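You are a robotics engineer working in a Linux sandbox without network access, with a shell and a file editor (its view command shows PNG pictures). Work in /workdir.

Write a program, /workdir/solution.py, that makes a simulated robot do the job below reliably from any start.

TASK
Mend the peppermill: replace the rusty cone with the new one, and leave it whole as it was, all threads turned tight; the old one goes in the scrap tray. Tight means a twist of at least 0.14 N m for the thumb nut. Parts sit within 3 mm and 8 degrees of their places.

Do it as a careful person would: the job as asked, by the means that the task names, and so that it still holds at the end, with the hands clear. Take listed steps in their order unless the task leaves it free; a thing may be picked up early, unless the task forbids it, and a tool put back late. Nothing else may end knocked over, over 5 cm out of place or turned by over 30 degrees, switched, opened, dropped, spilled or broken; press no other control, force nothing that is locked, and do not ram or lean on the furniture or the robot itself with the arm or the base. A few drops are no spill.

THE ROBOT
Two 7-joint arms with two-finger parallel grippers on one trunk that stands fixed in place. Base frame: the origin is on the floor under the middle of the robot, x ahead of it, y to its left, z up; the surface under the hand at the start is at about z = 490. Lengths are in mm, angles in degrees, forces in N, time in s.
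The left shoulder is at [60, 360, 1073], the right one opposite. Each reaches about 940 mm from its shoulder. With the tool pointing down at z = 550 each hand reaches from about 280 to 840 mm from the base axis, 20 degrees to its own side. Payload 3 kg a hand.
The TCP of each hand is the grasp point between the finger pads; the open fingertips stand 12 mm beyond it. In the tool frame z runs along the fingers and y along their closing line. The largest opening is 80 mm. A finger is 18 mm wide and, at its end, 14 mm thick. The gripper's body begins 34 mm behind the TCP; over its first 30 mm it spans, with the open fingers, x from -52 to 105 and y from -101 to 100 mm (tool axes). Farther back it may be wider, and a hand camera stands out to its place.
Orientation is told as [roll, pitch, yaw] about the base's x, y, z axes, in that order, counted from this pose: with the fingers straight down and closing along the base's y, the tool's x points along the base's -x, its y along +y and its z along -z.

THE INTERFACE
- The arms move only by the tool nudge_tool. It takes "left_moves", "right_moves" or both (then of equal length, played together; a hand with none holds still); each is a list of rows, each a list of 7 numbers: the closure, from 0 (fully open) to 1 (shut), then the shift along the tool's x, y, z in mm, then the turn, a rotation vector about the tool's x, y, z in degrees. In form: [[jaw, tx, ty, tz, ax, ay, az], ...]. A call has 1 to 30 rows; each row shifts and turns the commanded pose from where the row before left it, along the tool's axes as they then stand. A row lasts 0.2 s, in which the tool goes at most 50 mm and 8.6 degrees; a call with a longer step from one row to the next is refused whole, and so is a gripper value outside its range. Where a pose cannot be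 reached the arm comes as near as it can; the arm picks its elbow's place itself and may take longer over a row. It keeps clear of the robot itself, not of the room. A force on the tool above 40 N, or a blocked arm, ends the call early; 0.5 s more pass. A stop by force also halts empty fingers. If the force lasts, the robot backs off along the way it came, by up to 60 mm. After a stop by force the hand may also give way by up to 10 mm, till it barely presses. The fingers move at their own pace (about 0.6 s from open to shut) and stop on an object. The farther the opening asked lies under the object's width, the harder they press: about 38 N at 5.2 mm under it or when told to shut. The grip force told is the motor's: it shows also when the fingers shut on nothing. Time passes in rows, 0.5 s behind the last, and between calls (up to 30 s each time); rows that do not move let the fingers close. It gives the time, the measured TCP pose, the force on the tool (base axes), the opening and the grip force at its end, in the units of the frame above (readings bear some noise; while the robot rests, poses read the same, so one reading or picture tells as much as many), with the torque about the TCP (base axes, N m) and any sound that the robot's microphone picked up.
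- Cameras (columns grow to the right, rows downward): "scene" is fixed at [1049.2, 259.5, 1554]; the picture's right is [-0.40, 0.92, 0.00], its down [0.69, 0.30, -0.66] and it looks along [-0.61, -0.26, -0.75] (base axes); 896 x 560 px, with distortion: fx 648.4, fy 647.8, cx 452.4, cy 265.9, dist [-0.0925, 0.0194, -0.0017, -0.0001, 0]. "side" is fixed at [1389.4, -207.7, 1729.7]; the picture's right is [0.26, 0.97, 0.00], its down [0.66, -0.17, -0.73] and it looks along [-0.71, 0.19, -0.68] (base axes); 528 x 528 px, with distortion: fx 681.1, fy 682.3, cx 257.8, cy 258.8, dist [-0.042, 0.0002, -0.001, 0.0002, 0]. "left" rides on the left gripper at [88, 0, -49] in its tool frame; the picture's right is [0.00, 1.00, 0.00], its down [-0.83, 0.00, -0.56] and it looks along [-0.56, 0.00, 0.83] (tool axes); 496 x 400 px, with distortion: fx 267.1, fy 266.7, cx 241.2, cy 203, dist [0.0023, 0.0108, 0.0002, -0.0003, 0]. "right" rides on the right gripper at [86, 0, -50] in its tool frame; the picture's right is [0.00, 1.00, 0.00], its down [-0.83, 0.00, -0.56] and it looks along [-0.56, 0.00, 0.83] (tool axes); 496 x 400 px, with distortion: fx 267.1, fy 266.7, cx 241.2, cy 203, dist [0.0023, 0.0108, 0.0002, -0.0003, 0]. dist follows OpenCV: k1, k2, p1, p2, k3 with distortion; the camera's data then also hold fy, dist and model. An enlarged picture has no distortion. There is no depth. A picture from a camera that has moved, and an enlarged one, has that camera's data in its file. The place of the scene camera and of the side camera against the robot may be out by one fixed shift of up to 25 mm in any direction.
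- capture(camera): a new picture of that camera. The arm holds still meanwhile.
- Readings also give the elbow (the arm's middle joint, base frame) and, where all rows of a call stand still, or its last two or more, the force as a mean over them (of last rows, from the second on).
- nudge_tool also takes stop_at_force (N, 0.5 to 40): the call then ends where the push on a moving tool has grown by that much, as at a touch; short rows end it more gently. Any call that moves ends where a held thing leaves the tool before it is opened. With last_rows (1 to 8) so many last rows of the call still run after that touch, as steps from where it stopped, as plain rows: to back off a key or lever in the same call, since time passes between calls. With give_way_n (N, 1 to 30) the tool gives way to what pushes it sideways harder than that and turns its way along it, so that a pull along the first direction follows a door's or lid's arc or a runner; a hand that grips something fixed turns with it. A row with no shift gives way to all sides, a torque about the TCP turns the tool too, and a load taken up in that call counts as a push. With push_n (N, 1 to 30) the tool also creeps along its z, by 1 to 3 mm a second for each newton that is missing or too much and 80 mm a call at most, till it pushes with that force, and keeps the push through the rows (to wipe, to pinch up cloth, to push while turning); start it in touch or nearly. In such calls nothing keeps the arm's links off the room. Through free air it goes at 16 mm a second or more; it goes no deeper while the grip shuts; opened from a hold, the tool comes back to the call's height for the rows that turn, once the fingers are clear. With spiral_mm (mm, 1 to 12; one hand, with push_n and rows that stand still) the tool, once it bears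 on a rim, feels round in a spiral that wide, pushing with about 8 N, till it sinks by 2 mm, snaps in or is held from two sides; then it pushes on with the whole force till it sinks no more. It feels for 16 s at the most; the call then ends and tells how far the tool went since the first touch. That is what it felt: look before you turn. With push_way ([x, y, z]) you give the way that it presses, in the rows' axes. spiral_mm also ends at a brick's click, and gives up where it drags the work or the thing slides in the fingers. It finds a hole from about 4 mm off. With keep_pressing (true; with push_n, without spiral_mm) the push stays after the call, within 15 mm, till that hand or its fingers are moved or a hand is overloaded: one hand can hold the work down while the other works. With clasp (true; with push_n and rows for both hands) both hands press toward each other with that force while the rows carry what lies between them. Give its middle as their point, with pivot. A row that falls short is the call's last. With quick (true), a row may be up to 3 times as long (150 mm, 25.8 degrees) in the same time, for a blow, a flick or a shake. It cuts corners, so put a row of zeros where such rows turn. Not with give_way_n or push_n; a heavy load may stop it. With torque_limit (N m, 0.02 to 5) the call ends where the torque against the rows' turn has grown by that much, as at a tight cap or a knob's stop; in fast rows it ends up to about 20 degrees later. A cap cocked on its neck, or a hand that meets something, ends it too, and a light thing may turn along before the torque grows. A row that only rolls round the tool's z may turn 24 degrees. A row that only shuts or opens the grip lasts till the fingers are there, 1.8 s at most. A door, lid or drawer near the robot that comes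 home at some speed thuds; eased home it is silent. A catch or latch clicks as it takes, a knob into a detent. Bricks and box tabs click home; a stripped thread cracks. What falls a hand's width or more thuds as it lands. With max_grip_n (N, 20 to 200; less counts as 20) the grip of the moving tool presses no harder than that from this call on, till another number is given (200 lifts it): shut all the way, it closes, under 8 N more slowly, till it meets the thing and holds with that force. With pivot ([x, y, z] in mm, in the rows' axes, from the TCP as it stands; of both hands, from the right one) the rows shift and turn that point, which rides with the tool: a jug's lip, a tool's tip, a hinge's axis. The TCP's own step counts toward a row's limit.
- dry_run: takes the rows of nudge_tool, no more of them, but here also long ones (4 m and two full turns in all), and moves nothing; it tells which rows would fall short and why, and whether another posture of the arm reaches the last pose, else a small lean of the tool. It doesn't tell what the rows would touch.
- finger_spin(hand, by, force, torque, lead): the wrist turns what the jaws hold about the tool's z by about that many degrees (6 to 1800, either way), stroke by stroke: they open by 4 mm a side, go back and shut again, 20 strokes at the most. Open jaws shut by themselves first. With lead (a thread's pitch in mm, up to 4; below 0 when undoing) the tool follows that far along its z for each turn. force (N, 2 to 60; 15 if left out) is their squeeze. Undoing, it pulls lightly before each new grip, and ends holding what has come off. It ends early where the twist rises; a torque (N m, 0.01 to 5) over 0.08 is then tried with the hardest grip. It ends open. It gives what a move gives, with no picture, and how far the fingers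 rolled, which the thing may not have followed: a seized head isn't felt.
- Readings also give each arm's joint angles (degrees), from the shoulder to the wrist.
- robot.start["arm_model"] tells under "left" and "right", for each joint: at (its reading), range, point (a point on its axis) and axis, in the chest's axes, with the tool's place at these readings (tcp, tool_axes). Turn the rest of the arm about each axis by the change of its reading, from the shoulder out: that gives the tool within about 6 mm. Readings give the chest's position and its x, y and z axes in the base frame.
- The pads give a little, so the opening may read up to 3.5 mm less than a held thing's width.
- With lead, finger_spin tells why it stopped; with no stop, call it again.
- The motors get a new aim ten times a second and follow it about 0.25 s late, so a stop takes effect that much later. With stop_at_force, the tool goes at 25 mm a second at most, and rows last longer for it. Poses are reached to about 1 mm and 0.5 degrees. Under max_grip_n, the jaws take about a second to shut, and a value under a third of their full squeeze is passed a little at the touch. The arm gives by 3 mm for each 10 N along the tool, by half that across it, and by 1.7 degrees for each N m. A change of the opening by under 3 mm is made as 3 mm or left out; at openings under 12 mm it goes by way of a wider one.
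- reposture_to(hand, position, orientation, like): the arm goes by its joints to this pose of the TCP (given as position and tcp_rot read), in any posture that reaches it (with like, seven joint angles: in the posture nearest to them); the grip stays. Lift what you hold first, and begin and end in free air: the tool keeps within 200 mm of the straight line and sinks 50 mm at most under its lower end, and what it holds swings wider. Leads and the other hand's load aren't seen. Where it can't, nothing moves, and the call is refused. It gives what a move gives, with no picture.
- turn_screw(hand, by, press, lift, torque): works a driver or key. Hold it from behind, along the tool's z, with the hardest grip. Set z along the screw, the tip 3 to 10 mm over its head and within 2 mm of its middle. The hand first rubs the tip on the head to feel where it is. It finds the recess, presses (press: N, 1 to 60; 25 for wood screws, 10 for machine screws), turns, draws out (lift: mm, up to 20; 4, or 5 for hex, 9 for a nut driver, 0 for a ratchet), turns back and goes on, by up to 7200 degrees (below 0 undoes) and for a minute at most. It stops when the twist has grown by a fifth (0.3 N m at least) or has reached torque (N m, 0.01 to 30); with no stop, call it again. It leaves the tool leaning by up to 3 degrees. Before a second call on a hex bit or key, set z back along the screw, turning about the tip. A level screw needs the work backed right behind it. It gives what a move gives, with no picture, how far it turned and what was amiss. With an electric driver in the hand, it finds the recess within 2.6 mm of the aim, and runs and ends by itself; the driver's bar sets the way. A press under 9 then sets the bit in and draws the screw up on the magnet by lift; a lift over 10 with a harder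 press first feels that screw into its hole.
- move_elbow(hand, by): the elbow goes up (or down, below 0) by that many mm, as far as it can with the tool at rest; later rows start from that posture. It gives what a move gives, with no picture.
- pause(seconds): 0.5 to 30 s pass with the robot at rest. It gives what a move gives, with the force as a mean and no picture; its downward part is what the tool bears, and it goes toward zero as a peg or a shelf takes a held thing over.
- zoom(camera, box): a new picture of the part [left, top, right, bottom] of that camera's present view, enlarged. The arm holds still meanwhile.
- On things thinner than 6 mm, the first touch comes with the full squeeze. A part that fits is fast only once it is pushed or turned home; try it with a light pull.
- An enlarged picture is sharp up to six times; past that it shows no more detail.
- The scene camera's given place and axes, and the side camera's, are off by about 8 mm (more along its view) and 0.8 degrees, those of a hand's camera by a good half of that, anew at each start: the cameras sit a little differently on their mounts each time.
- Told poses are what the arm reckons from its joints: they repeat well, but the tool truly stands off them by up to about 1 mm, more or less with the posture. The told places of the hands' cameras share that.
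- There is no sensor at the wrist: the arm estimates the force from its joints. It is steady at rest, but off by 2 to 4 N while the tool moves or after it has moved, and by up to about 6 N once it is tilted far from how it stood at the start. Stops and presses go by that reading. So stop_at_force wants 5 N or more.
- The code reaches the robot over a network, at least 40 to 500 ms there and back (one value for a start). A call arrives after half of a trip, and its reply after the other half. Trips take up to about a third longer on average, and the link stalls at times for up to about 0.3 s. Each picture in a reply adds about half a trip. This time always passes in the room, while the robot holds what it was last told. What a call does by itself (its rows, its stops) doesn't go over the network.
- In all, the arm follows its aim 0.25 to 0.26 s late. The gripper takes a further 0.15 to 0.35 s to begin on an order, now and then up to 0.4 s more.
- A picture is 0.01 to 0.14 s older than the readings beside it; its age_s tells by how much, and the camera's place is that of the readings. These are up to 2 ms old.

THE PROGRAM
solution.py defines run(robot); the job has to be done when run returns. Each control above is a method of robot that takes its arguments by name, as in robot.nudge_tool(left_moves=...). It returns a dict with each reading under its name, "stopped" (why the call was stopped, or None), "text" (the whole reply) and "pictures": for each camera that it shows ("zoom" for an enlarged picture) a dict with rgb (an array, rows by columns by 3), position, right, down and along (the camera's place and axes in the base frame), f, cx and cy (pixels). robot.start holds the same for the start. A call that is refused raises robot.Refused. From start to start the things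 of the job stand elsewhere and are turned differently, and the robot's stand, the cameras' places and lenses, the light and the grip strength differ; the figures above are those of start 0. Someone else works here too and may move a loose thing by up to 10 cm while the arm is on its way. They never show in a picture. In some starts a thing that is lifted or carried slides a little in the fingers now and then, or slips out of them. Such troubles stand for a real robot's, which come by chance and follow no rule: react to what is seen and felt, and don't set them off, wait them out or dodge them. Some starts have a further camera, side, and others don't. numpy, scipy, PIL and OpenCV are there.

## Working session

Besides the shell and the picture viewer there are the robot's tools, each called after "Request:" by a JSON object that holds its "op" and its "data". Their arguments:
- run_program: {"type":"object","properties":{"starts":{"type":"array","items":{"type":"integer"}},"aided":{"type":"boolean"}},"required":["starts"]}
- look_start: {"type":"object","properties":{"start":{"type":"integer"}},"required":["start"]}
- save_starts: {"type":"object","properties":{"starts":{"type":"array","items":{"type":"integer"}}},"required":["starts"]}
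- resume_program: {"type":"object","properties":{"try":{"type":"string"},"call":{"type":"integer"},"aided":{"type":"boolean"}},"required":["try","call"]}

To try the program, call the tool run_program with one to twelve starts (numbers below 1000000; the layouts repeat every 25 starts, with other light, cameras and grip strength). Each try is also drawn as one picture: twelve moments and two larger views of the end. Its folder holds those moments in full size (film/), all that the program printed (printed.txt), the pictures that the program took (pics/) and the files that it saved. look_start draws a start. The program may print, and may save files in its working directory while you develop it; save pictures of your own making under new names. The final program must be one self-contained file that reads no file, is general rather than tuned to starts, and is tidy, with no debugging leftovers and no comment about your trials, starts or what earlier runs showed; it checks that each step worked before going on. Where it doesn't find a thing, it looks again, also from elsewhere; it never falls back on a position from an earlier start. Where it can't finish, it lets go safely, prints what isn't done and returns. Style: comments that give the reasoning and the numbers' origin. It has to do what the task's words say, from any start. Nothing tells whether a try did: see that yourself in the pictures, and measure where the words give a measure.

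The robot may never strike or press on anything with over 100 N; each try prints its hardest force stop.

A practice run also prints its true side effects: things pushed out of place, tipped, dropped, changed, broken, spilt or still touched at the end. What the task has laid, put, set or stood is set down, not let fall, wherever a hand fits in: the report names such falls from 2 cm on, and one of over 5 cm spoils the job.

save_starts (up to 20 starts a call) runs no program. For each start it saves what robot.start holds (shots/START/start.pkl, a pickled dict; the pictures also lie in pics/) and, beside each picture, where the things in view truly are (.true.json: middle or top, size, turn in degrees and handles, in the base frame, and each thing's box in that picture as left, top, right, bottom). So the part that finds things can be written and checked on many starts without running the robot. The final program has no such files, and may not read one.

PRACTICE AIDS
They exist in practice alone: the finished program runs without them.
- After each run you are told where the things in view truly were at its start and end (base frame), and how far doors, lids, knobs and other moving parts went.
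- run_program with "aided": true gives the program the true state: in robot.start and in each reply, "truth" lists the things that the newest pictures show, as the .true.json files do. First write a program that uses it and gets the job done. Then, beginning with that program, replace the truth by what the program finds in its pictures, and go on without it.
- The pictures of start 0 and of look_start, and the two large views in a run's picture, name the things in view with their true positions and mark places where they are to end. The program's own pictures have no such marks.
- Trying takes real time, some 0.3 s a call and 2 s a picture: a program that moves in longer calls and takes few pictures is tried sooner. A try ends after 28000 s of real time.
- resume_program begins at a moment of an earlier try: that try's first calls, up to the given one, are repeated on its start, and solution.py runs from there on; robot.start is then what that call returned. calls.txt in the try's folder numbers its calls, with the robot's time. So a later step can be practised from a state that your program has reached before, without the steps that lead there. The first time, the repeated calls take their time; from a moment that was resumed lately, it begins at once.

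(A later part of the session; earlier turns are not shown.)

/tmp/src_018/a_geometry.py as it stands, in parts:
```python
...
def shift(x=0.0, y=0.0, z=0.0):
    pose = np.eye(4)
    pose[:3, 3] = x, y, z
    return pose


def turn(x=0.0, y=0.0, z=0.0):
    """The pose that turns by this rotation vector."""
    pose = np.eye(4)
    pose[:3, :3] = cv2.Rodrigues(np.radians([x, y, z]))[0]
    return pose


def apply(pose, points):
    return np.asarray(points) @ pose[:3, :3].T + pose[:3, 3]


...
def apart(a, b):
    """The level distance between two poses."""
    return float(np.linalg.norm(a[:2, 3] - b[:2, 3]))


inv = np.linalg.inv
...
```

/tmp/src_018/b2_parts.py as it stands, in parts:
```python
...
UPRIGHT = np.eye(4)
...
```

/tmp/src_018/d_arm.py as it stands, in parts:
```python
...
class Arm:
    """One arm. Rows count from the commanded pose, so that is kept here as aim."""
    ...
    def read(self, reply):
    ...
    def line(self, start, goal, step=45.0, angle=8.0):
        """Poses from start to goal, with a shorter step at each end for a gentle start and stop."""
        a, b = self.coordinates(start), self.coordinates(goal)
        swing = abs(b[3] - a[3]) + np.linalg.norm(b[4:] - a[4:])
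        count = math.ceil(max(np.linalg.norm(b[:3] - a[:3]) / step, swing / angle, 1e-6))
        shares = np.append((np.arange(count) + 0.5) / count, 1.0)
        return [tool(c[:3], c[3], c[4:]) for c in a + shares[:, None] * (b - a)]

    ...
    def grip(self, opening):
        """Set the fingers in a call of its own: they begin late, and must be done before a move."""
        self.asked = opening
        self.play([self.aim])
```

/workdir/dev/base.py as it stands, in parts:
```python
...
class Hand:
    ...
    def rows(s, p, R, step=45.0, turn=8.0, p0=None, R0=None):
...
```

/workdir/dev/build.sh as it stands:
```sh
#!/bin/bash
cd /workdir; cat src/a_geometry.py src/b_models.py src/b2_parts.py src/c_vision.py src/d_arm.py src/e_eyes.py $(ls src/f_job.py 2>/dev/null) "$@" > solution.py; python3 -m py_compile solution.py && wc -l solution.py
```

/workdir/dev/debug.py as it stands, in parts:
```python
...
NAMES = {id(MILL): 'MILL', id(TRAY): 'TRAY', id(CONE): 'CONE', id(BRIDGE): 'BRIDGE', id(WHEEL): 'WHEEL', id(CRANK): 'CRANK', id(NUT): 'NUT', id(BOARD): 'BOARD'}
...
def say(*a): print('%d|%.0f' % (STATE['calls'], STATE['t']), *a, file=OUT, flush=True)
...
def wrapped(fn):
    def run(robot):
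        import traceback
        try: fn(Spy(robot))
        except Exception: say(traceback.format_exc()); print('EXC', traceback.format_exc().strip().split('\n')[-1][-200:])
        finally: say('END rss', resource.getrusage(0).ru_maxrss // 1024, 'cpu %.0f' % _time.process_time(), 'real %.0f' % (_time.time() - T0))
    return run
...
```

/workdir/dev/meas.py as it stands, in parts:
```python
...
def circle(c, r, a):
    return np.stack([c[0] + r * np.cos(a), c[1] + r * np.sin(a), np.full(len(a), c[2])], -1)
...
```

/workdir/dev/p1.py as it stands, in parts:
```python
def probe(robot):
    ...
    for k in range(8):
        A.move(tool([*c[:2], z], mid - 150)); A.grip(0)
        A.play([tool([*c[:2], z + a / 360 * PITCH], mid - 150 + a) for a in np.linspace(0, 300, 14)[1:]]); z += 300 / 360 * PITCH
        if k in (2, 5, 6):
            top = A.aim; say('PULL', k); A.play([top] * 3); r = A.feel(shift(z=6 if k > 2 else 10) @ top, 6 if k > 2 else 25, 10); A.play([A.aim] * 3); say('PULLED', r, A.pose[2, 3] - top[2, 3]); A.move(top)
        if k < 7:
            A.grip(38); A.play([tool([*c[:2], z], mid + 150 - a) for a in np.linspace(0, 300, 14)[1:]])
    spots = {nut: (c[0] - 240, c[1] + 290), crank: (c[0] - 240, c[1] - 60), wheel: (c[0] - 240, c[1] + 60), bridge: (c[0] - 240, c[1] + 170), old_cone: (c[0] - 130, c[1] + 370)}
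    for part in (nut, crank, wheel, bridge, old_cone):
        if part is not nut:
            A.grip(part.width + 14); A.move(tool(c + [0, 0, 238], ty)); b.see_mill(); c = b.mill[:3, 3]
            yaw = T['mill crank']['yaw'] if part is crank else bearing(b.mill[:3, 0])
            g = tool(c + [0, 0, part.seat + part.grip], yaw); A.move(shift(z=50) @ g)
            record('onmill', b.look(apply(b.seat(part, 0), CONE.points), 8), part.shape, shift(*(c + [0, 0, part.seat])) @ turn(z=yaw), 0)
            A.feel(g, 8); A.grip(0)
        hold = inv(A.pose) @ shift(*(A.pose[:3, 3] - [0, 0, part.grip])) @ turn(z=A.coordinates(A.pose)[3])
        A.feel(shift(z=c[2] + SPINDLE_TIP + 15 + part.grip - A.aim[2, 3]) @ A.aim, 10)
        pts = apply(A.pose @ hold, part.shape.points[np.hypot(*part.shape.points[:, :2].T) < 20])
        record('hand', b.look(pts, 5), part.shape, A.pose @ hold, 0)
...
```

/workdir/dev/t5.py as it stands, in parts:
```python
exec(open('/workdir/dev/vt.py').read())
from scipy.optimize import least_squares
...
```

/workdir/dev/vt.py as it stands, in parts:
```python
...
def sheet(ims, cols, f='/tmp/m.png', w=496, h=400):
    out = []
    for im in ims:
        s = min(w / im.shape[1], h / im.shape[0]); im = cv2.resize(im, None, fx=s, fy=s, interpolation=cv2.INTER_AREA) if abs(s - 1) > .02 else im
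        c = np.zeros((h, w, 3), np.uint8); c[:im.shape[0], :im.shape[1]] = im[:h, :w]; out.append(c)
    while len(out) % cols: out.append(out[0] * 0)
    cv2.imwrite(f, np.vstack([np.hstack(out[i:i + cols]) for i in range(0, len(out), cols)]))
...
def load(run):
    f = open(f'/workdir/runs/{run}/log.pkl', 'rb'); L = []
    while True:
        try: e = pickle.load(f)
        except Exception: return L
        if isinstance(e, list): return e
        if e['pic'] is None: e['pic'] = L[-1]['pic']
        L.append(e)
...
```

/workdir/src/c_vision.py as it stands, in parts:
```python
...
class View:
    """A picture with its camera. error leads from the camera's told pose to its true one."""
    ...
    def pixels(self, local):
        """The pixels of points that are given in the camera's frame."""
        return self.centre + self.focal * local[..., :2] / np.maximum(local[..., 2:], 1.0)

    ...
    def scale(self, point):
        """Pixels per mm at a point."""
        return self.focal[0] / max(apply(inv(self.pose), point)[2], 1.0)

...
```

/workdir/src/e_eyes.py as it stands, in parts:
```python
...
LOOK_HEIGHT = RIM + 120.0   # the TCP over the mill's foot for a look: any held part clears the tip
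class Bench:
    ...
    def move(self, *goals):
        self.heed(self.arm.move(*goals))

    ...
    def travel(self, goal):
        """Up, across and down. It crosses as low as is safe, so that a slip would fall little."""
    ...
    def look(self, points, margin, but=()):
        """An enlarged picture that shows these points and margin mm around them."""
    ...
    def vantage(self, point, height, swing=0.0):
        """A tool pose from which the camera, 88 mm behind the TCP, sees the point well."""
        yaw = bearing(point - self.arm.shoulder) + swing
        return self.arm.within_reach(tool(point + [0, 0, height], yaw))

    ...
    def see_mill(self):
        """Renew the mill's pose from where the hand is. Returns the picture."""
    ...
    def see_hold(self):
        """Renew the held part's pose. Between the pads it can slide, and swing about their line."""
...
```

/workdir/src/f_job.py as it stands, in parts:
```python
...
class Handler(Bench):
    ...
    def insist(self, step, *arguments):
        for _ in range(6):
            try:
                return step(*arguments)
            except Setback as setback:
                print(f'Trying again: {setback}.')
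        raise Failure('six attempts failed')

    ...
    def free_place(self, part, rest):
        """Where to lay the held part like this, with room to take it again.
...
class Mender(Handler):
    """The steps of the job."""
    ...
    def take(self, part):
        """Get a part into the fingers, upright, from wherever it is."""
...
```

Request:
{"op": "run_program", "data": {"starts": [1000,1001,1002,1003,1004,1005,1006,1007,1008,1009]}}

```text
start 1000: the program ran to its end; ended at 654 s after 355 calls; force stops 0; side effects: none; picture: runs/019_start1000/film.png
truly, at the start (base frame, mm): peppermill middle [717.0, 47.0, 866.0], turned -69.0 degrees; new cone middle [739.0, 169.0, 806.0], turned -175.0 degrees; mill bridge middle [722.0, 48.0, 908.0], turned -69.0 degrees; setting wheel middle [722.0, 48.0, 921.0], turned -69.0 degrees; mill crank middle [736.0, 11.0, 946.0], turned -69.0 degrees; thumb nut middle [722.0, 48.0, 951.0], turned -69.0 degrees; rusty cone middle [722.0, 48.0, 894.0], turned -69.0 degrees; scrap tray top [683.0, -125.0, 788.0], turned -89.0 degrees; scrap tray middle [683.0, -125.0, 795.0], turned -89.0 degrees; green work board middle [754.0, 35.0, 777.0], turned -89.0 degrees
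truly, at the end (base frame, mm): peppermill middle [717.0, 46.0, 866.0], turned -70.0 degrees; new cone middle [721.0, 48.0, 894.0], turned 178.0 degrees; mill bridge middle [721.0, 48.0, 908.0], turned -69.0 degrees; setting wheel middle [721.0, 48.0, 921.0], turned -71.0 degrees; mill crank middle [734.0, 10.0, 945.0], turned -72.0 degrees; thumb nut middle [721.0, 48.0, 951.0], turned -47.0 degrees; rusty cone middle [679.0, -127.0, 810.0], turned -50.0 degrees; scrap tray top [683.0, -125.0, 788.0], turned -89.0 degrees; green work board middle [754.0, 35.0, 777.0], turned -89.0 degrees
The mill is mended.

start 1001: the program ran to its end; ended at 669 s after 351 calls; force stops 0; side effects: none; picture: runs/019_start1001/film.png
truly, at the start (base frame, mm): peppermill middle [759.0, 104.0, 866.0], turned -114.0 degrees; new cone middle [765.0, 272.0, 806.0], turned -56.0 degrees; mill bridge middle [763.0, 102.0, 908.0], turned -114.0 degrees; setting wheel middle [763.0, 102.0, 921.0], turned -114.0 degrees; mill crank middle [747.0, 66.0, 946.0], turned -114.0 degrees; thumb nut middle [763.0, 102.0, 951.0], turned -114.0 degrees; rusty cone middle [763.0, 103.0, 894.0], turned -114.0 degrees; scrap tray top [729.0, -71.0, 788.0], turned -90.0 degrees; scrap tray middle [729.0, -71.0, 795.0], turned -90.0 degrees
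truly, at the end (base frame, mm): peppermill middle [750.0, 105.0, 866.0], turned -114.0 degrees; new cone middle [754.0, 103.0, 894.0], turned -58.0 degrees; mill bridge middle [754.0, 104.0, 908.0], turned -114.0 degrees; setting wheel middle [754.0, 103.0, 921.0], turned -116.0 degrees; mill crank middle [737.0, 67.0, 945.0], turned -116.0 degrees; thumb nut middle [754.0, 103.0, 951.0], turned -108.0 degrees; rusty cone middle [725.0, -71.0, 810.0], turned -153.0 degrees; scrap tray top [729.0, -71.0, 788.0], turned -90.0 degrees
The mill is mended.

start 1002: the program ran to its end; ended at 215 s after 116 calls; force stops 0; side effects: none; picture: runs/019_start1002/film.png
truly, at the start (base frame, mm): peppermill middle [767.0, 52.0, 866.0], turned -72.0 degrees; new cone middle [708.0, 185.0, 806.0], turned -11.0 degrees; mill bridge middle [771.0, 54.0, 908.0], turned -72.0 degrees; setting wheel middle [771.0, 54.0, 921.0], turned -72.0 degrees; mill crank middle [784.0, 15.0, 946.0], turned -72.0 degrees; thumb nut middle [771.0, 54.0, 951.0], turned -72.0 degrees; rusty cone middle [771.0, 54.0, 894.0], turned -72.0 degrees; scrap tray top [700.0, -100.0, 788.0], turned -83.0 degrees; scrap tray middle [700.0, -100.0, 795.0], turned -83.0 degrees
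truly, at the end (base frame, mm): peppermill middle [768.0, 52.0, 866.0], turned -72.0 degrees; new cone middle [708.0, 185.0, 806.0], turned -11.0 degrees; mill bridge middle [772.0, 53.0, 908.0], turned -72.0 degrees; setting wheel middle [772.0, 53.0, 921.0], turned -72.0 degrees; mill crank middle [786.0, 15.0, 944.0], turned -70.0 degrees; thumb nut middle [682.0, 74.0, 796.0], turned -24.0 degrees; rusty cone middle [772.0, 53.0, 894.0], turned -72.0 degrees; scrap tray top [701.0, -100.0, 788.0], turned -83.0 degrees
Trying again: the thumb nut slipped out of the fingers.
Stopped: the hand cannot get at the thumb nut. Not done: take off the thumb nut, take off the crank, take off the setting wheel, take off the bridge, put the rusty cone in the tray, put on the new cone, put on the bridge, put on the setting wheel, put on the crank, screw the thumb nut on tight.

start 1003: the program ran to its end; ended at 620 s after 386 calls; force stops 0; side effects: none; picture: runs/019_start1003/film.png
truly, at the start (base frame, mm): peppermill middle [763.0, 182.0, 866.0], turned -95.0 degrees; new cone middle [743.0, 315.0, 806.0], turned 7.0 degrees; mill bridge middle [767.0, 181.0, 908.0], turned -95.0 degrees; setting wheel middle [767.0, 181.0, 921.0], turned -95.0 degrees; mill crank middle [763.0, 141.0, 946.0], turned -95.0 degrees; thumb nut middle [767.0, 181.0, 951.0], turned -95.0 degrees; rusty cone middle [767.0, 181.0, 894.0], turned -95.0 degrees; scrap tray top [685.0, -24.0, 788.0], turned -89.0 degrees; scrap tray middle [685.0, -24.0, 795.0], turned -89.0 degrees
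truly, at the end (base frame, mm): peppermill middle [764.0, 182.0, 866.0], turned -96.0 degrees; new cone middle [768.0, 182.0, 894.0], turned 6.0 degrees; mill bridge middle [768.0, 183.0, 908.0], turned -96.0 degrees; setting wheel middle [768.0, 182.0, 921.0], turned -99.0 degrees; mill crank middle [763.0, 142.0, 945.0], turned -98.0 degrees; thumb nut middle [768.0, 182.0, 951.0], turned 26.0 degrees; rusty cone middle [685.0, -24.0, 810.0], turned -95.0 degrees; scrap tray top [685.0, -24.0, 788.0], turned -89.0 degrees
Trying again: the thumb nut is not tight.
The mill is mended.

start 1004: the program ran to its end; ended at 639 s after 396 calls; force stops 0; side effects: none; picture: runs/019_start1004/film.png
truly, at the start (base frame, mm): peppermill middle [792.0, 163.0, 866.0], turned -89.0 degrees; new cone middle [829.0, 389.0, 782.0], turned -2.0 degrees; mill bridge middle [796.0, 164.0, 908.0], turned -89.0 degrees; setting wheel middle [796.0, 164.0, 921.0], turned -89.0 degrees; mill crank middle [797.0, 123.0, 945.0], turned -89.0 degrees; thumb nut middle [796.0, 164.0, 951.0], turned -89.0 degrees; rusty cone middle [796.0, 164.0, 894.0], turned -89.0 degrees; scrap tray top [775.0, -28.0, 788.0], turned -90.0 degrees
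truly, at the end (base frame, mm): peppermill middle [788.0, 166.0, 866.0], turned -91.0 degrees; new cone middle [793.0, 166.0, 894.0], turned -92.0 degrees; mill bridge middle [793.0, 165.0, 908.0], turned -91.0 degrees; setting wheel middle [793.0, 166.0, 921.0], turned -87.0 degrees; mill crank middle [791.0, 126.0, 945.0], turned -93.0 degrees; thumb nut middle [793.0, 166.0, 951.0], turned -88.0 degrees; rusty cone middle [751.0, -23.0, 810.0], turned -89.0 degrees; scrap tray top [775.0, -28.0, 788.0], turned -90.0 degrees
The mill is mended.

start 1005: the program ran to its end; ended at 604 s after 315 calls; force stops 0; side effects: none; picture: runs/019_start1005/film.png
truly, at the start (base frame, mm): peppermill middle [805.0, 150.0, 866.0], turned -110.0 degrees; new cone middle [724.0, 280.0, 806.0], turned -92.0 degrees; mill bridge middle [810.0, 149.0, 908.0], turned -110.0 degrees; setting wheel middle [810.0, 149.0, 921.0], turned -110.0 degrees; mill crank middle [796.0, 111.0, 946.0], turned -110.0 degrees; thumb nut middle [810.0, 149.0, 951.0], turned -110.0 degrees; rusty cone middle [810.0, 149.0, 894.0], turned -110.0 degrees; scrap tray top [677.0, -27.0, 788.0], turned -92.0 degrees; scrap tray middle [677.0, -27.0, 795.0], turned -92.0 degrees
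truly, at the end (base frame, mm): peppermill middle [802.0, 149.0, 866.0], turned -111.0 degrees; new cone middle [807.0, 148.0, 894.0], turned -91.0 degrees; mill bridge middle [807.0, 148.0, 908.0], turned 70.0 degrees; setting wheel middle [806.0, 148.0, 921.0], turned -110.0 degrees; mill crank middle [791.0, 110.0, 945.0], turned -112.0 degrees; thumb nut middle [806.0, 148.0, 951.0], turned -128.0 degrees; rusty cone middle [677.0, -23.0, 810.0], turned -110.0 degrees; scrap tray top [677.0, -27.0, 788.0], turned -92.0 degrees
The mill is mended.

start 1006: the program ran to its end; ended at 585 s after 354 calls; force stops 0; side effects: none; picture: runs/019_start1006/film.png
truly, at the start (base frame, mm): peppermill middle [762.0, 12.0, 866.0], turned -74.0 degrees; new cone middle [799.0, 134.0, 806.0], turned -72.0 degrees; mill bridge middle [766.0, 14.0, 908.0], turned -74.0 degrees; setting wheel middle [766.0, 14.0, 921.0], turned -73.0 degrees; mill crank middle [778.0, -25.0, 945.0], turned -73.0 degrees; thumb nut middle [766.0, 14.0, 951.0], turned -74.0 degrees; rusty cone middle [766.0, 14.0, 894.0], turned -74.0 degrees; scrap tray top [742.0, -129.0, 788.0], turned -84.0 degrees; scrap tray middle [742.0, -129.0, 795.0], turned -84.0 degrees; green work board middle [800.0, 36.0, 777.0], turned -84.0 degrees
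truly, at the end (base frame, mm): peppermill middle [759.0, 10.0, 866.0], turned -73.0 degrees; new cone middle [763.0, 12.0, 894.0], turned -75.0 degrees; mill bridge middle [763.0, 12.0, 908.0], turned -73.0 degrees; setting wheel middle [763.0, 12.0, 921.0], turned -73.0 degrees; mill crank middle [775.0, -27.0, 945.0], turned -73.0 degrees; thumb nut middle [763.0, 12.0, 951.0], turned -106.0 degrees; rusty cone middle [716.0, -132.0, 810.0], turned -54.0 degrees; scrap tray top [742.0, -129.0, 788.0], turned -84.0 degrees; green work board middle [800.0, 36.0, 777.0], turned -84.0 degrees
The mill is mended.

start 1007: the program ran to its end; ended at 664 s after 362 calls; force stops 0; side effects: none; picture: runs/019_start1007/film.png
truly, at the start (base frame, mm): peppermill middle [725.0, 119.0, 866.0], turned -63.0 degrees; new cone middle [708.0, 250.0, 806.0], turned -168.0 degrees; mill bridge middle [729.0, 121.0, 908.0], turned -63.0 degrees; setting wheel middle [729.0, 121.0, 921.0], turned -63.0 degrees; mill crank middle [747.0, 86.0, 946.0], turned -63.0 degrees; thumb nut middle [729.0, 121.0, 951.0], turned -63.0 degrees; rusty cone middle [729.0, 122.0, 894.0], turned -63.0 degrees; scrap tray top [638.0, -58.0, 788.0], turned -88.0 degrees; scrap tray middle [638.0, -58.0, 795.0], turned -88.0 degrees
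truly, at the end (base frame, mm): peppermill middle [725.0, 119.0, 866.0], turned -63.0 degrees; new cone middle [729.0, 121.0, 894.0], turned -168.0 degrees; mill bridge middle [729.0, 121.0, 908.0], turned -64.0 degrees; setting wheel middle [729.0, 121.0, 921.0], turned -66.0 degrees; mill crank middle [747.0, 85.0, 945.0], turned -63.0 degrees; thumb nut middle [729.0, 121.0, 951.0], turned 62.0 degrees; rusty cone middle [636.0, -59.0, 810.0], turned -63.0 degrees; scrap tray top [639.0, -58.0, 788.0], turned -88.0 degrees
The mill is mended.

start 1008: the program ran to its end; ended at 562 s after 352 calls; force stops 0; side effects: none; picture: runs/019_start1008/film.png
truly, at the start (base frame, mm): peppermill middle [768.0, 14.0, 866.0], turned -118.0 degrees; new cone middle [789.0, 163.0, 806.0], turned -138.0 degrees; mill bridge middle [771.0, 12.0, 908.0], turned -118.0 degrees; setting wheel middle [771.0, 12.0, 921.0], turned -118.0 degrees; mill crank middle [752.0, -24.0, 946.0], turned -118.0 degrees; thumb nut middle [771.0, 11.0, 951.0], turned -118.0 degrees; rusty cone middle [772.0, 12.0, 894.0], turned -118.0 degrees; scrap tray top [731.0, -153.0, 788.0], turned -87.0 degrees; scrap tray middle [731.0, -153.0, 795.0], turned -87.0 degrees
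truly, at the end (base frame, mm): peppermill middle [764.0, 17.0, 866.0], turned -117.0 degrees; new cone middle [768.0, 14.0, 894.0], turned -138.0 degrees; mill bridge middle [768.0, 14.0, 908.0], turned -117.0 degrees; setting wheel middle [767.0, 14.0, 921.0], turned -120.0 degrees; mill crank middle [748.0, -21.0, 945.0], turned -119.0 degrees; thumb nut middle [767.0, 14.0, 951.0], turned -123.0 degrees; rusty cone middle [705.0, -153.0, 810.0], turned -120.0 degrees; scrap tray top [731.0, -153.0, 788.0], turned -87.0 degrees
The mill is mended.

start 1009: the program ran to its end; ended at 763 s after 396 calls; force stops 0; side effects: none; picture: runs/019_start1009/film.png
truly, at the start (base frame, mm): peppermill middle [781.0, 122.0, 866.0], turned -118.0 degrees; new cone middle [733.0, 256.0, 806.0], turned 140.0 degrees; mill bridge middle [785.0, 120.0, 908.0], turned -118.0 degrees; setting wheel middle [785.0, 120.0, 921.0], turned -118.0 degrees; mill crank middle [767.0, 85.0, 946.0], turned -118.0 degrees; thumb nut middle [785.0, 120.0, 951.0], turned -118.0 degrees; rusty cone middle [785.0, 120.0, 894.0], turned -118.0 degrees; scrap tray top [696.0, -58.0, 788.0], turned -86.0 degrees; scrap tray middle [696.0, -58.0, 795.0], turned -86.0 degrees; green work board middle [760.0, 105.0, 777.0], turned -86.0 degrees
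truly, at the end (base frame, mm): peppermill middle [777.0, 123.0, 866.0], turned -118.0 degrees; new cone middle [781.0, 121.0, 894.0], turned 140.0 degrees; mill bridge middle [781.0, 121.0, 908.0], turned -117.0 degrees; setting wheel middle [781.0, 121.0, 921.0], turned -121.0 degrees; mill crank middle [762.0, 86.0, 945.0], turned -118.0 degrees; thumb nut middle [781.0, 121.0, 951.0], turned 54.0 degrees; rusty cone middle [695.0, -51.0, 810.0], turned -117.0 degrees; scrap tray top [696.0, -58.0, 788.0], turned -86.0 degrees; green work board middle [760.0, 105.0, 777.0], turned -86.0 degrees
Trying again: the thumb nut slipped out of the fingers.
The mill is mended.
```

```bash
cd /workdir; cp solution.py /workdir/dev/fallback_019.py; cp -r src /tmp/src_019; ls runs/019_start1002/pics | tail -5; ls runs/019_start1002/film
```

```text
138_zoom.png
139_zoom.json
139_zoom.png
141_zoom.json
141_zoom.png
00_0s.png
01_17s.png
02_34s.png
03_55s.png
04_68s.png
05_88s.png
06_103s.png
07_125s.png
08_143s.png
09_168s.png
10_188s.png
11_215s.png
```

View /workdir/runs/019_start1002/film.png

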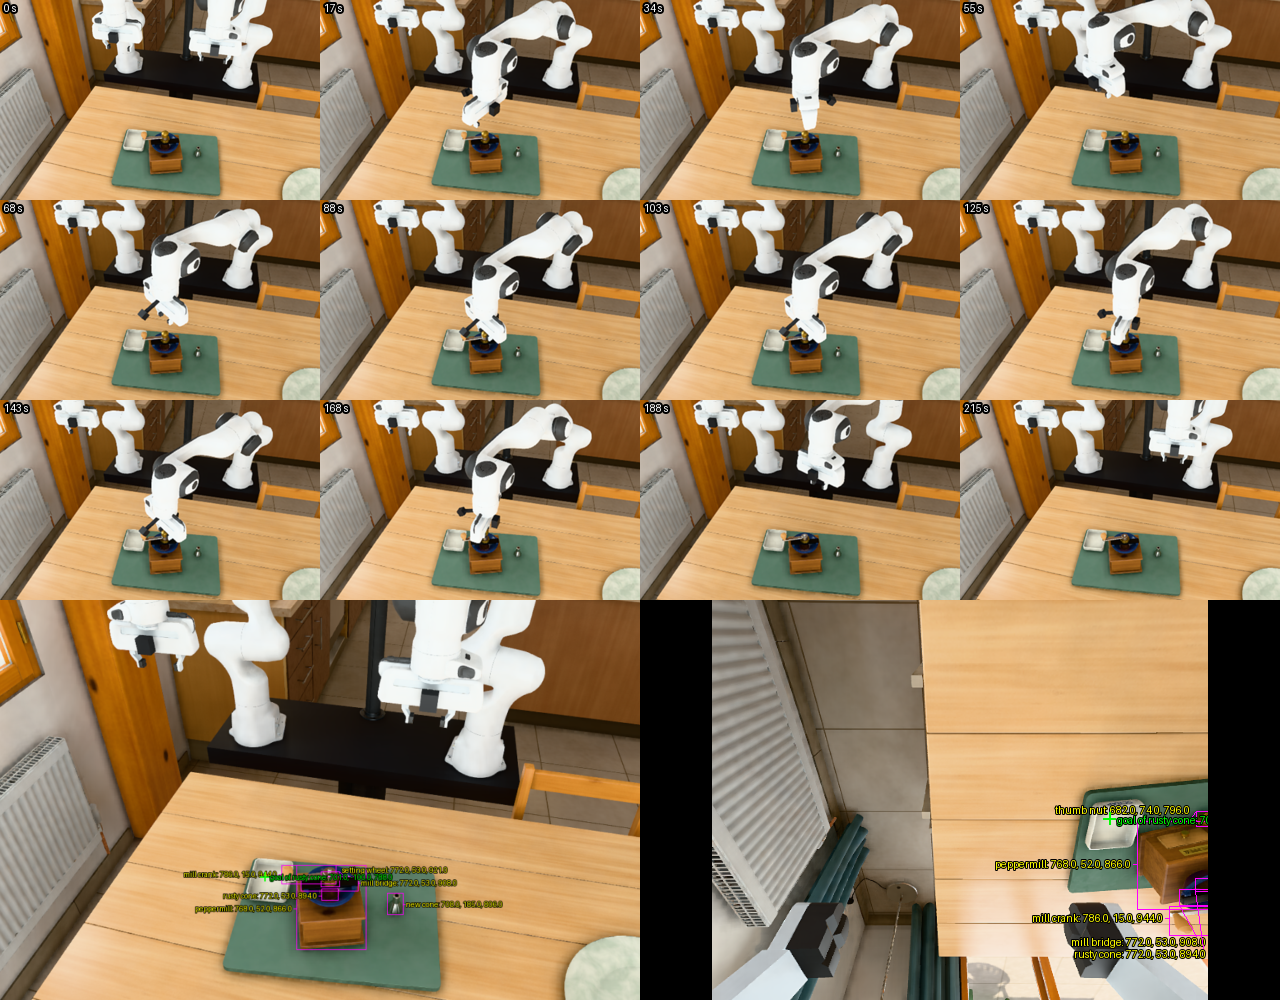

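```bash
cd /workdir; cat > dev/h1.py <<'E'

def probe(robot):
    arm = Arm(robot, 'left'); other = Arm(robot, 'right')
    other.move(shift(-100, -230, 0) @ other.aim)
    eye = np.array(robot.start['pictures']['scene']['position'])
    at = np.array([660.0, 230, 1040]); out = []
    sight = at + [-40, 0, 40] - eye; sight /= np.linalg.norm(sight)
    z = np.array([0, 0, -1.0]); z -= sight * (z @ sight); z /= np.linalg.norm(z)
    base = shift(*at); base[:3, :3] = np.c_[sight, np.cross(z, sight), z]
    lens = View(robot.start['pictures']['scene'])
    arm.asked = 40
    for a in (0, 45, 90, 135, -45, -90, -135):
        arm.move(base @ turn(z=a))
        u = lens.pixels(apply(inv(lens.pose), at - 70 * z))
        box = np.round([u[0] - 224, u[1] - 140, u[0] + 224, u[1] + 140]); box = np.clip(box, 0, [895, 559, 895, 559]).astype(int).tolist()
        pic = robot.zoom(camera='scene', box=box)['pictures']['zoom']
        out.append(dict(pic=dict(pic), pose=arm.pose.copy(), a=a, opening=arm.opening))
    pickle.dump(out, open('hand.pkl', 'wb'))
run = wrapped(probe)
E
dev/build.sh dev/debug.py dev/h1.py
```

```text
1766 solution.py
```

Request:
{"op": "run_program", "data": {"starts": [0], "aided": true}}

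```text
start 0: the program ran to its end; ended at 40 s after 16 calls; force stops 0; side effects: none; picture: runs/020_start0/film.png
truly, at the start (base frame, mm): peppermill middle [718.0, 46.0, 866.0], turned -69.0 degrees; new cone middle [739.0, 168.0, 806.0], turned -175.0 degrees; mill bridge middle [722.0, 48.0, 908.0], turned -69.0 degrees; setting wheel middle [722.0, 48.0, 921.0], turned -69.0 degrees; mill crank middle [736.0, 10.0, 946.0], turned -69.0 degrees; thumb nut middle [722.0, 48.0, 951.0], turned -69.0 degrees; rusty cone middle [722.0, 48.0, 894.0], turned -69.0 degrees; scrap tray top [683.0, -125.0, 788.0], turned -89.0 degrees; scrap tray middle [683.0, -125.0, 795.0], turned -89.0 degrees
truly, at the end (base frame, mm): peppermill middle [718.0, 46.0, 866.0], turned -69.0 degrees; new cone middle [739.0, 168.0, 806.0], turned -175.0 degrees; mill bridge middle [722.0, 48.0, 908.0], turned -69.0 degrees; setting wheel middle [722.0, 48.0, 921.0], turned -69.0 degrees; mill crank middle [736.0, 10.0, 946.0], turned -69.0 degrees; thumb nut middle [722.0, 48.0, 951.0], turned -69.0 degrees; rusty cone middle [722.0, 48.0, 894.0], turned -69.0 degrees; scrap tray top [683.0, -125.0, 788.0], turned -89.0 degrees; green work board middle [754.0, 35.0, 777.0], turned -89.0 degrees; scrap tray middle [683.0, -125.0, 795.0], turned -89.0 degrees
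```

```bash
cd /workdir; cat > /tmp/a.py <<'E'
exec(open('/workdir/dev/vt.py').read())
H=pickle.load(open('runs/020_start0/hand.pkl','rb'))
ims=[]
for e in H:
    v=View(e['pic']); im=v.rgb[:,:,::-1].copy(); print(im.shape, v.scale(e['pose'][:3,3]))
    for p in apply(e['pose'],[[0,0,0],[0,20,12],[0,-20,12],[88,0,-49]]):
        u=v.pixels(apply(inv(v.pose),p)); cv2.circle(im,tuple(u.round().astype(int).tolist()),3,(0,0,255),-1)
    cv2.putText(im,str(e['a']),(5,30),0,1,(255,0,255),2); ims.append(im)
sheet(ims,3,w=640,h=400)
E
python3 /tmp/a.py
```

```text
(563, 896, 3) 1.997194675038493
(563, 896, 3) 1.9966221059769855
(563, 896, 3) 1.9964549929391264
(563, 896, 3) 1.996854619723152
(563, 896, 3) 1.9963681470268975
(563, 896, 3) 1.9976252805597505
(563, 896, 3) 1.9955116842625236
```

View /tmp/m.png

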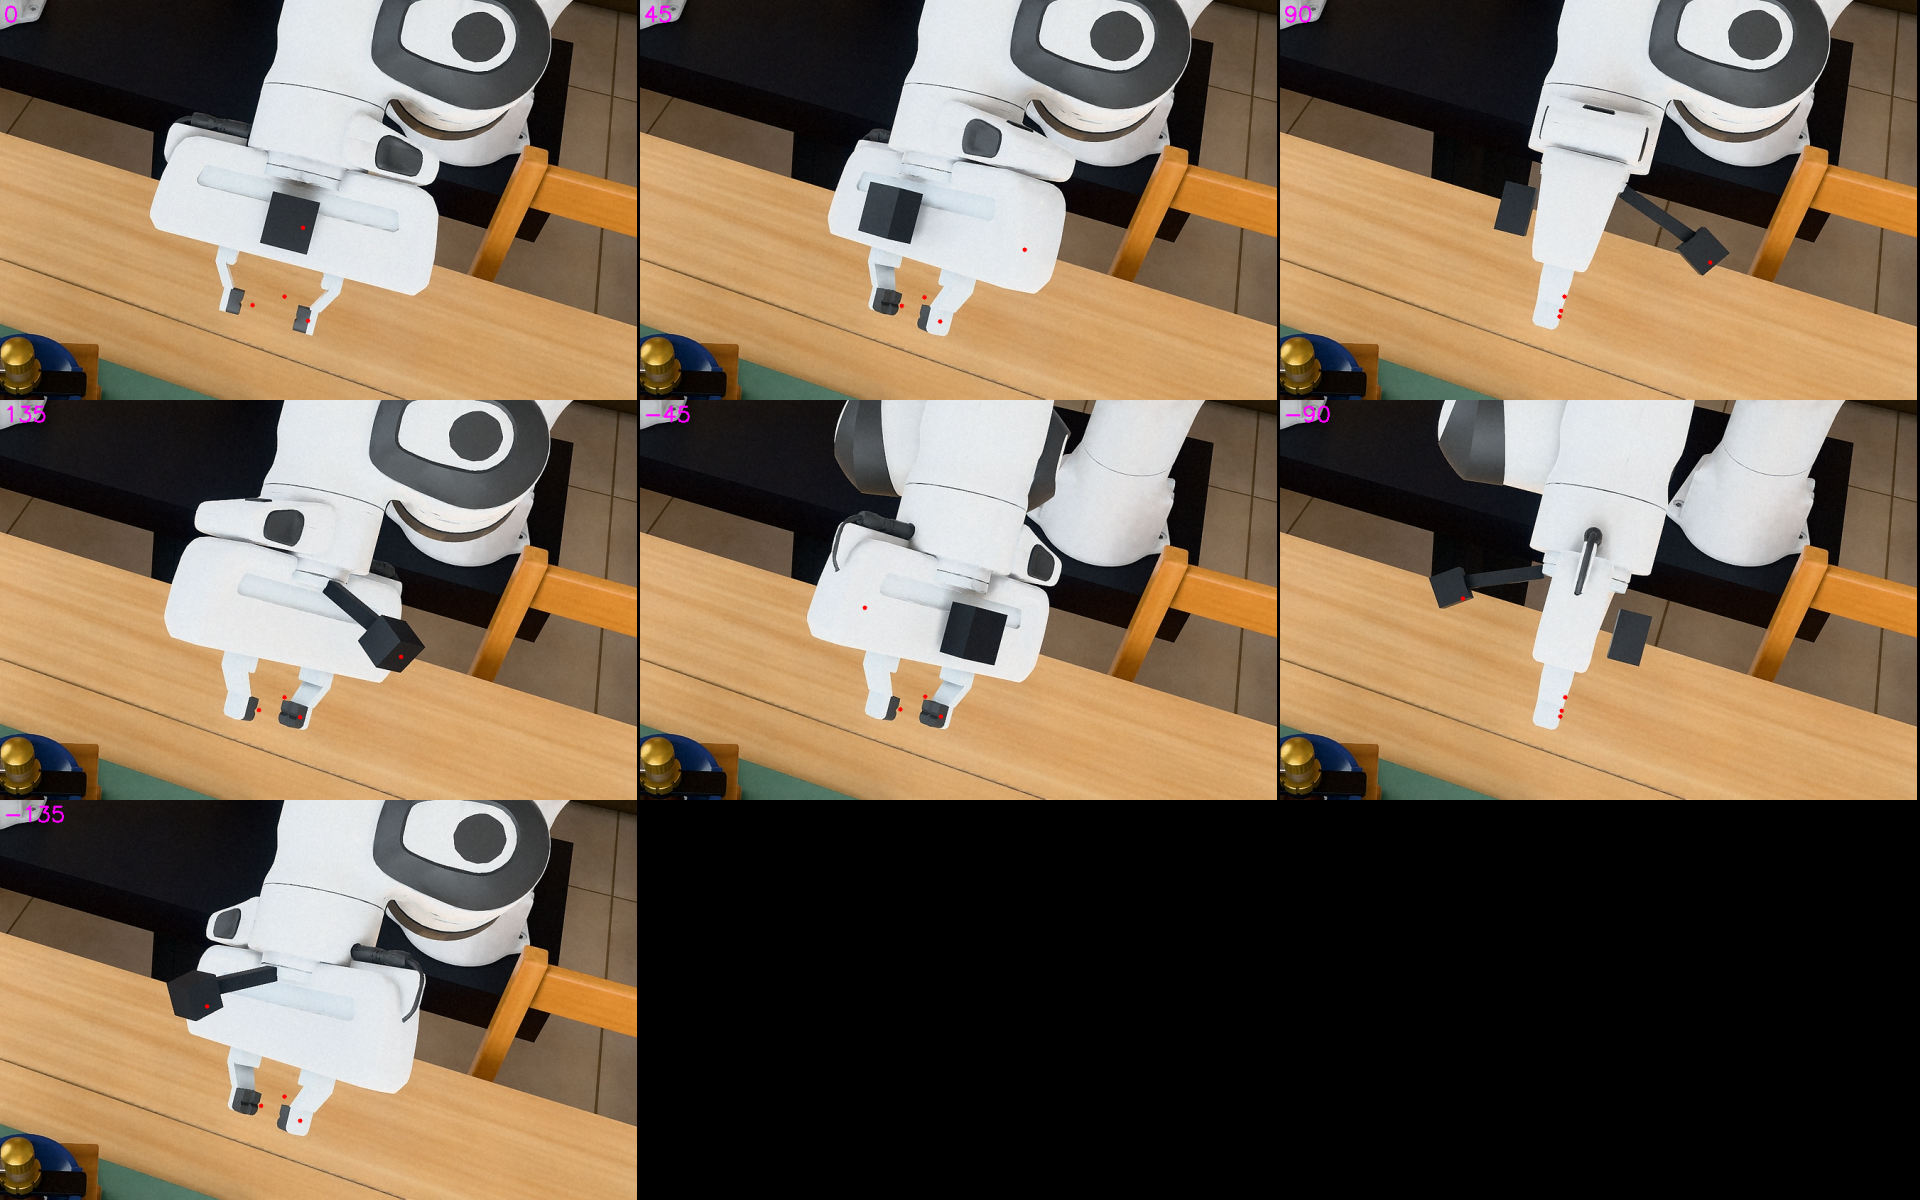

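```bash
cd /workdir; cat > /tmp/a.py <<'E'
exec(open('/workdir/dev/vt.py').read())
H={e['a']:e for e in pickle.load(open('runs/020_start0/hand.pkl','rb'))}
ims=[]
k=3
for a,axis in ((90,0),(0,1)):
    e=H[a]; v=View(e['pic'])
    u,w=np.meshgrid(np.arange(-130*k,130*k)/k, np.arange(-230*k,25*k)/k)
    P=np.zeros(u.shape+(3,)); P[...,axis]=u; P[...,2]=w
    px=v.pixels(apply(inv(v.pose)@e['pose'],P))+[-19,3]
    im=cv2.remap(v.rgb[:,:,::-1].copy(),px.astype(np.float32),None,cv2.INTER_LINEAR)
    for g in range(-120,130,20):
        cv2.line(im,((g+130)*k,0),((g+130)*k,9999),(0,0,255) if g==0 else (255,120,0),1); cv2.putText(im,str(g),((g+130)*k+2,12),0,.4,(255,0,255),1)
    for g in range(-220,25,20):
        cv2.line(im,(0,(g+230)*k),(9999,(g+230)*k),(0,0,255) if g==0 else (255,120,0),1); cv2.putText(im,str(g),(2,(g+230)*k-2),0,.4,(255,0,255),1)
    ims.append(im)
cv2.imwrite('/tmp/m.png',np.hstack(ims))
E
python3 /tmp/a.py
```

```text
(no output)
```

View /tmp/m.png

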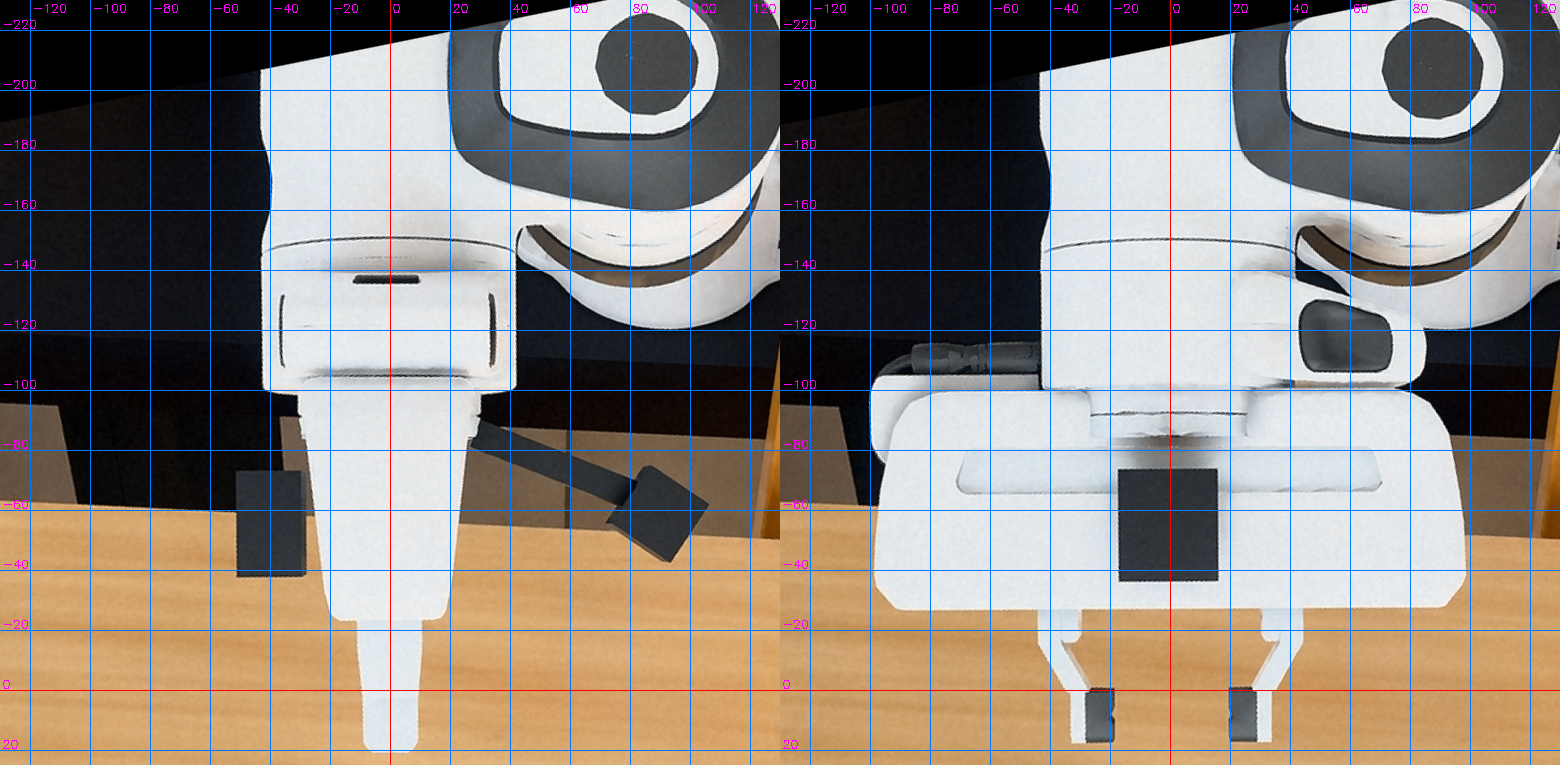

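```bash
cd /workdir; cat > dev/h2.py <<'E'

import random
SEED = 0
DROPS = open('drops.pkl', 'wb')
def probe(robot):
    m = Mender(robot); rng = random.Random(int(m.home[0, 3] * 100) + SEED)
    m.other.move(shift(-100, -230, 0) @ m.other.aim)
    m.insist(m.calibrate); m.insist(m.take_stock)
    state = dict(on=False); _play = Arm.play
    def play(s, poses, **o):
        if not state['on']: return _play(s, poses, **o)
        state['on'] = False
        cut = rng.uniform(8, 110) if state['out'] else rng.uniform(0, 170)
        d = [apart(p @ m.hold, m.mill) for p in poses]
        k = next((i for i in range(len(d)) if (d[i] > cut if state['out'] else d[i] < cut)), len(d) - 1)
        k = max(k - 1, 0); rows = []
        for i, pose in enumerate((poses + poses[-1:] * 4)[:min(k + 4, 30)]):
            step = inv(s.aim) @ pose; s.aim = pose
            rows.append([1.0 if i < k else 1 - (s.opening + 12) / 80, *step[:3, 3].tolist(), *Rotation.from_matrix(step[:3, :3]).as_rotvec(degrees=True).tolist()])
        say('INJECT', m.held.name, state['out'], k, 'of', len(poses), 'cut %.0f' % cut)
        s.read(s.robot.nudge_tool(left_moves=rows)); s.read(s.robot.nudge_tool(left_moves=[[1, 0, 0, 0, 0, 0, 0]]))
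        s.aim = s.pose
        return 'injected'
    Arm.play = play
    for part in (nut, crank, wheel, bridge, old_cone):
        try:
            m.take(part); m.see_hold(); goal, _ = m.free_place(part, UPRIGHT)
            state['out'] = rng.random() < 0.5; over = m.arm.aim
            if not state['out']: m.travel(shift(z=50) @ goal)
            state['on'] = True
            try: m.travel(shift(z=50) @ goal if state['out'] else shift(z=8) @ over)
            except Setback: pass
            m.held = None; last = m.lost.pop(part, None); m.arm.grip(40)
            robot.pause(seconds=2); STATE['truth'].clear()
            m.travel(m.vantage(m.mill[:3, 3], LOOK_HEIGHT + 15)); m.see_mill()
            robot.capture(camera='scene'); pics = []
            def shot(points, margin):
                v = m.look(points, margin); pic = dict(v.picture); pic['rgb'] = cv2.imencode('.png', pic['rgb'])[1]
                pics.append(dict(pic=pic, error=m.error, tool=m.arm.pose.copy(), opening=m.arm.opening, screens=[(NAMES.get(id(s), 'FINGERS'), p) for s, p in v.screens], margin=margin))
            truth = lambda: STATE['truth'].get(part.name) or STATE['truth'].get('mill ' + part.name)
            for swing in (0, -130, 90):
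                m.travel(m.vantage(m.mill[:3, 3], 290, swing)); shot([m.mill[:3, 3]], 1000); shot([m.mill[:3, 3] + [0, 0, 100]], 100)
                if truth(): shot([truth()['centre']], 1.5 * part.shape.size + 5)
            t = truth()
            if t:
                c = np.array(t['centre']); l = apply(inv(m.mill), c)
                say('LANDED', part.name, 'out' if state['out'] else 'in', l, 'r %.0f' % np.hypot(*l[:2]), t)
            else: say('LANDED', part.name, 'unseen')
            pickle.dump(dict(part=part.name, truth=t, pics=pics, mill=m.mill, board=m.board, last=last, stack={p.name: q for p, q in m.stack.items()}, loose={p.name: q for p, q in m.loose.items()}), DROPS); DROPS.flush()
            if t and np.hypot(*l[:2]) < 75 and l[2] > 60 and part is not old_cone:
                if rng.random() < 2: break
        except (Setback, Failure) as e:
            say('SKIP', part.name, e); break
run = wrapped(probe)
E
python3 - <<'E'
s=open('/workdir/dev/h2.py').read()
# begin the drops at a random part, so that the lower ones get their turn
s=s.replace("    for part in (nut, crank, wheel, bridge, old_cone):\n        try:\n", "    first = rng.randrange(5)\n    for n, part in enumerate((nut, crank, wheel, bridge, old_cone)):\n        if n < first - 1: m.insist(m.park, part); continue\n        try:\n")
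open('/workdir/dev/h2.py','w').write(s)
E
dev/build.sh dev/debug.py dev/h2.py
```

```text
1803 solution.py
```

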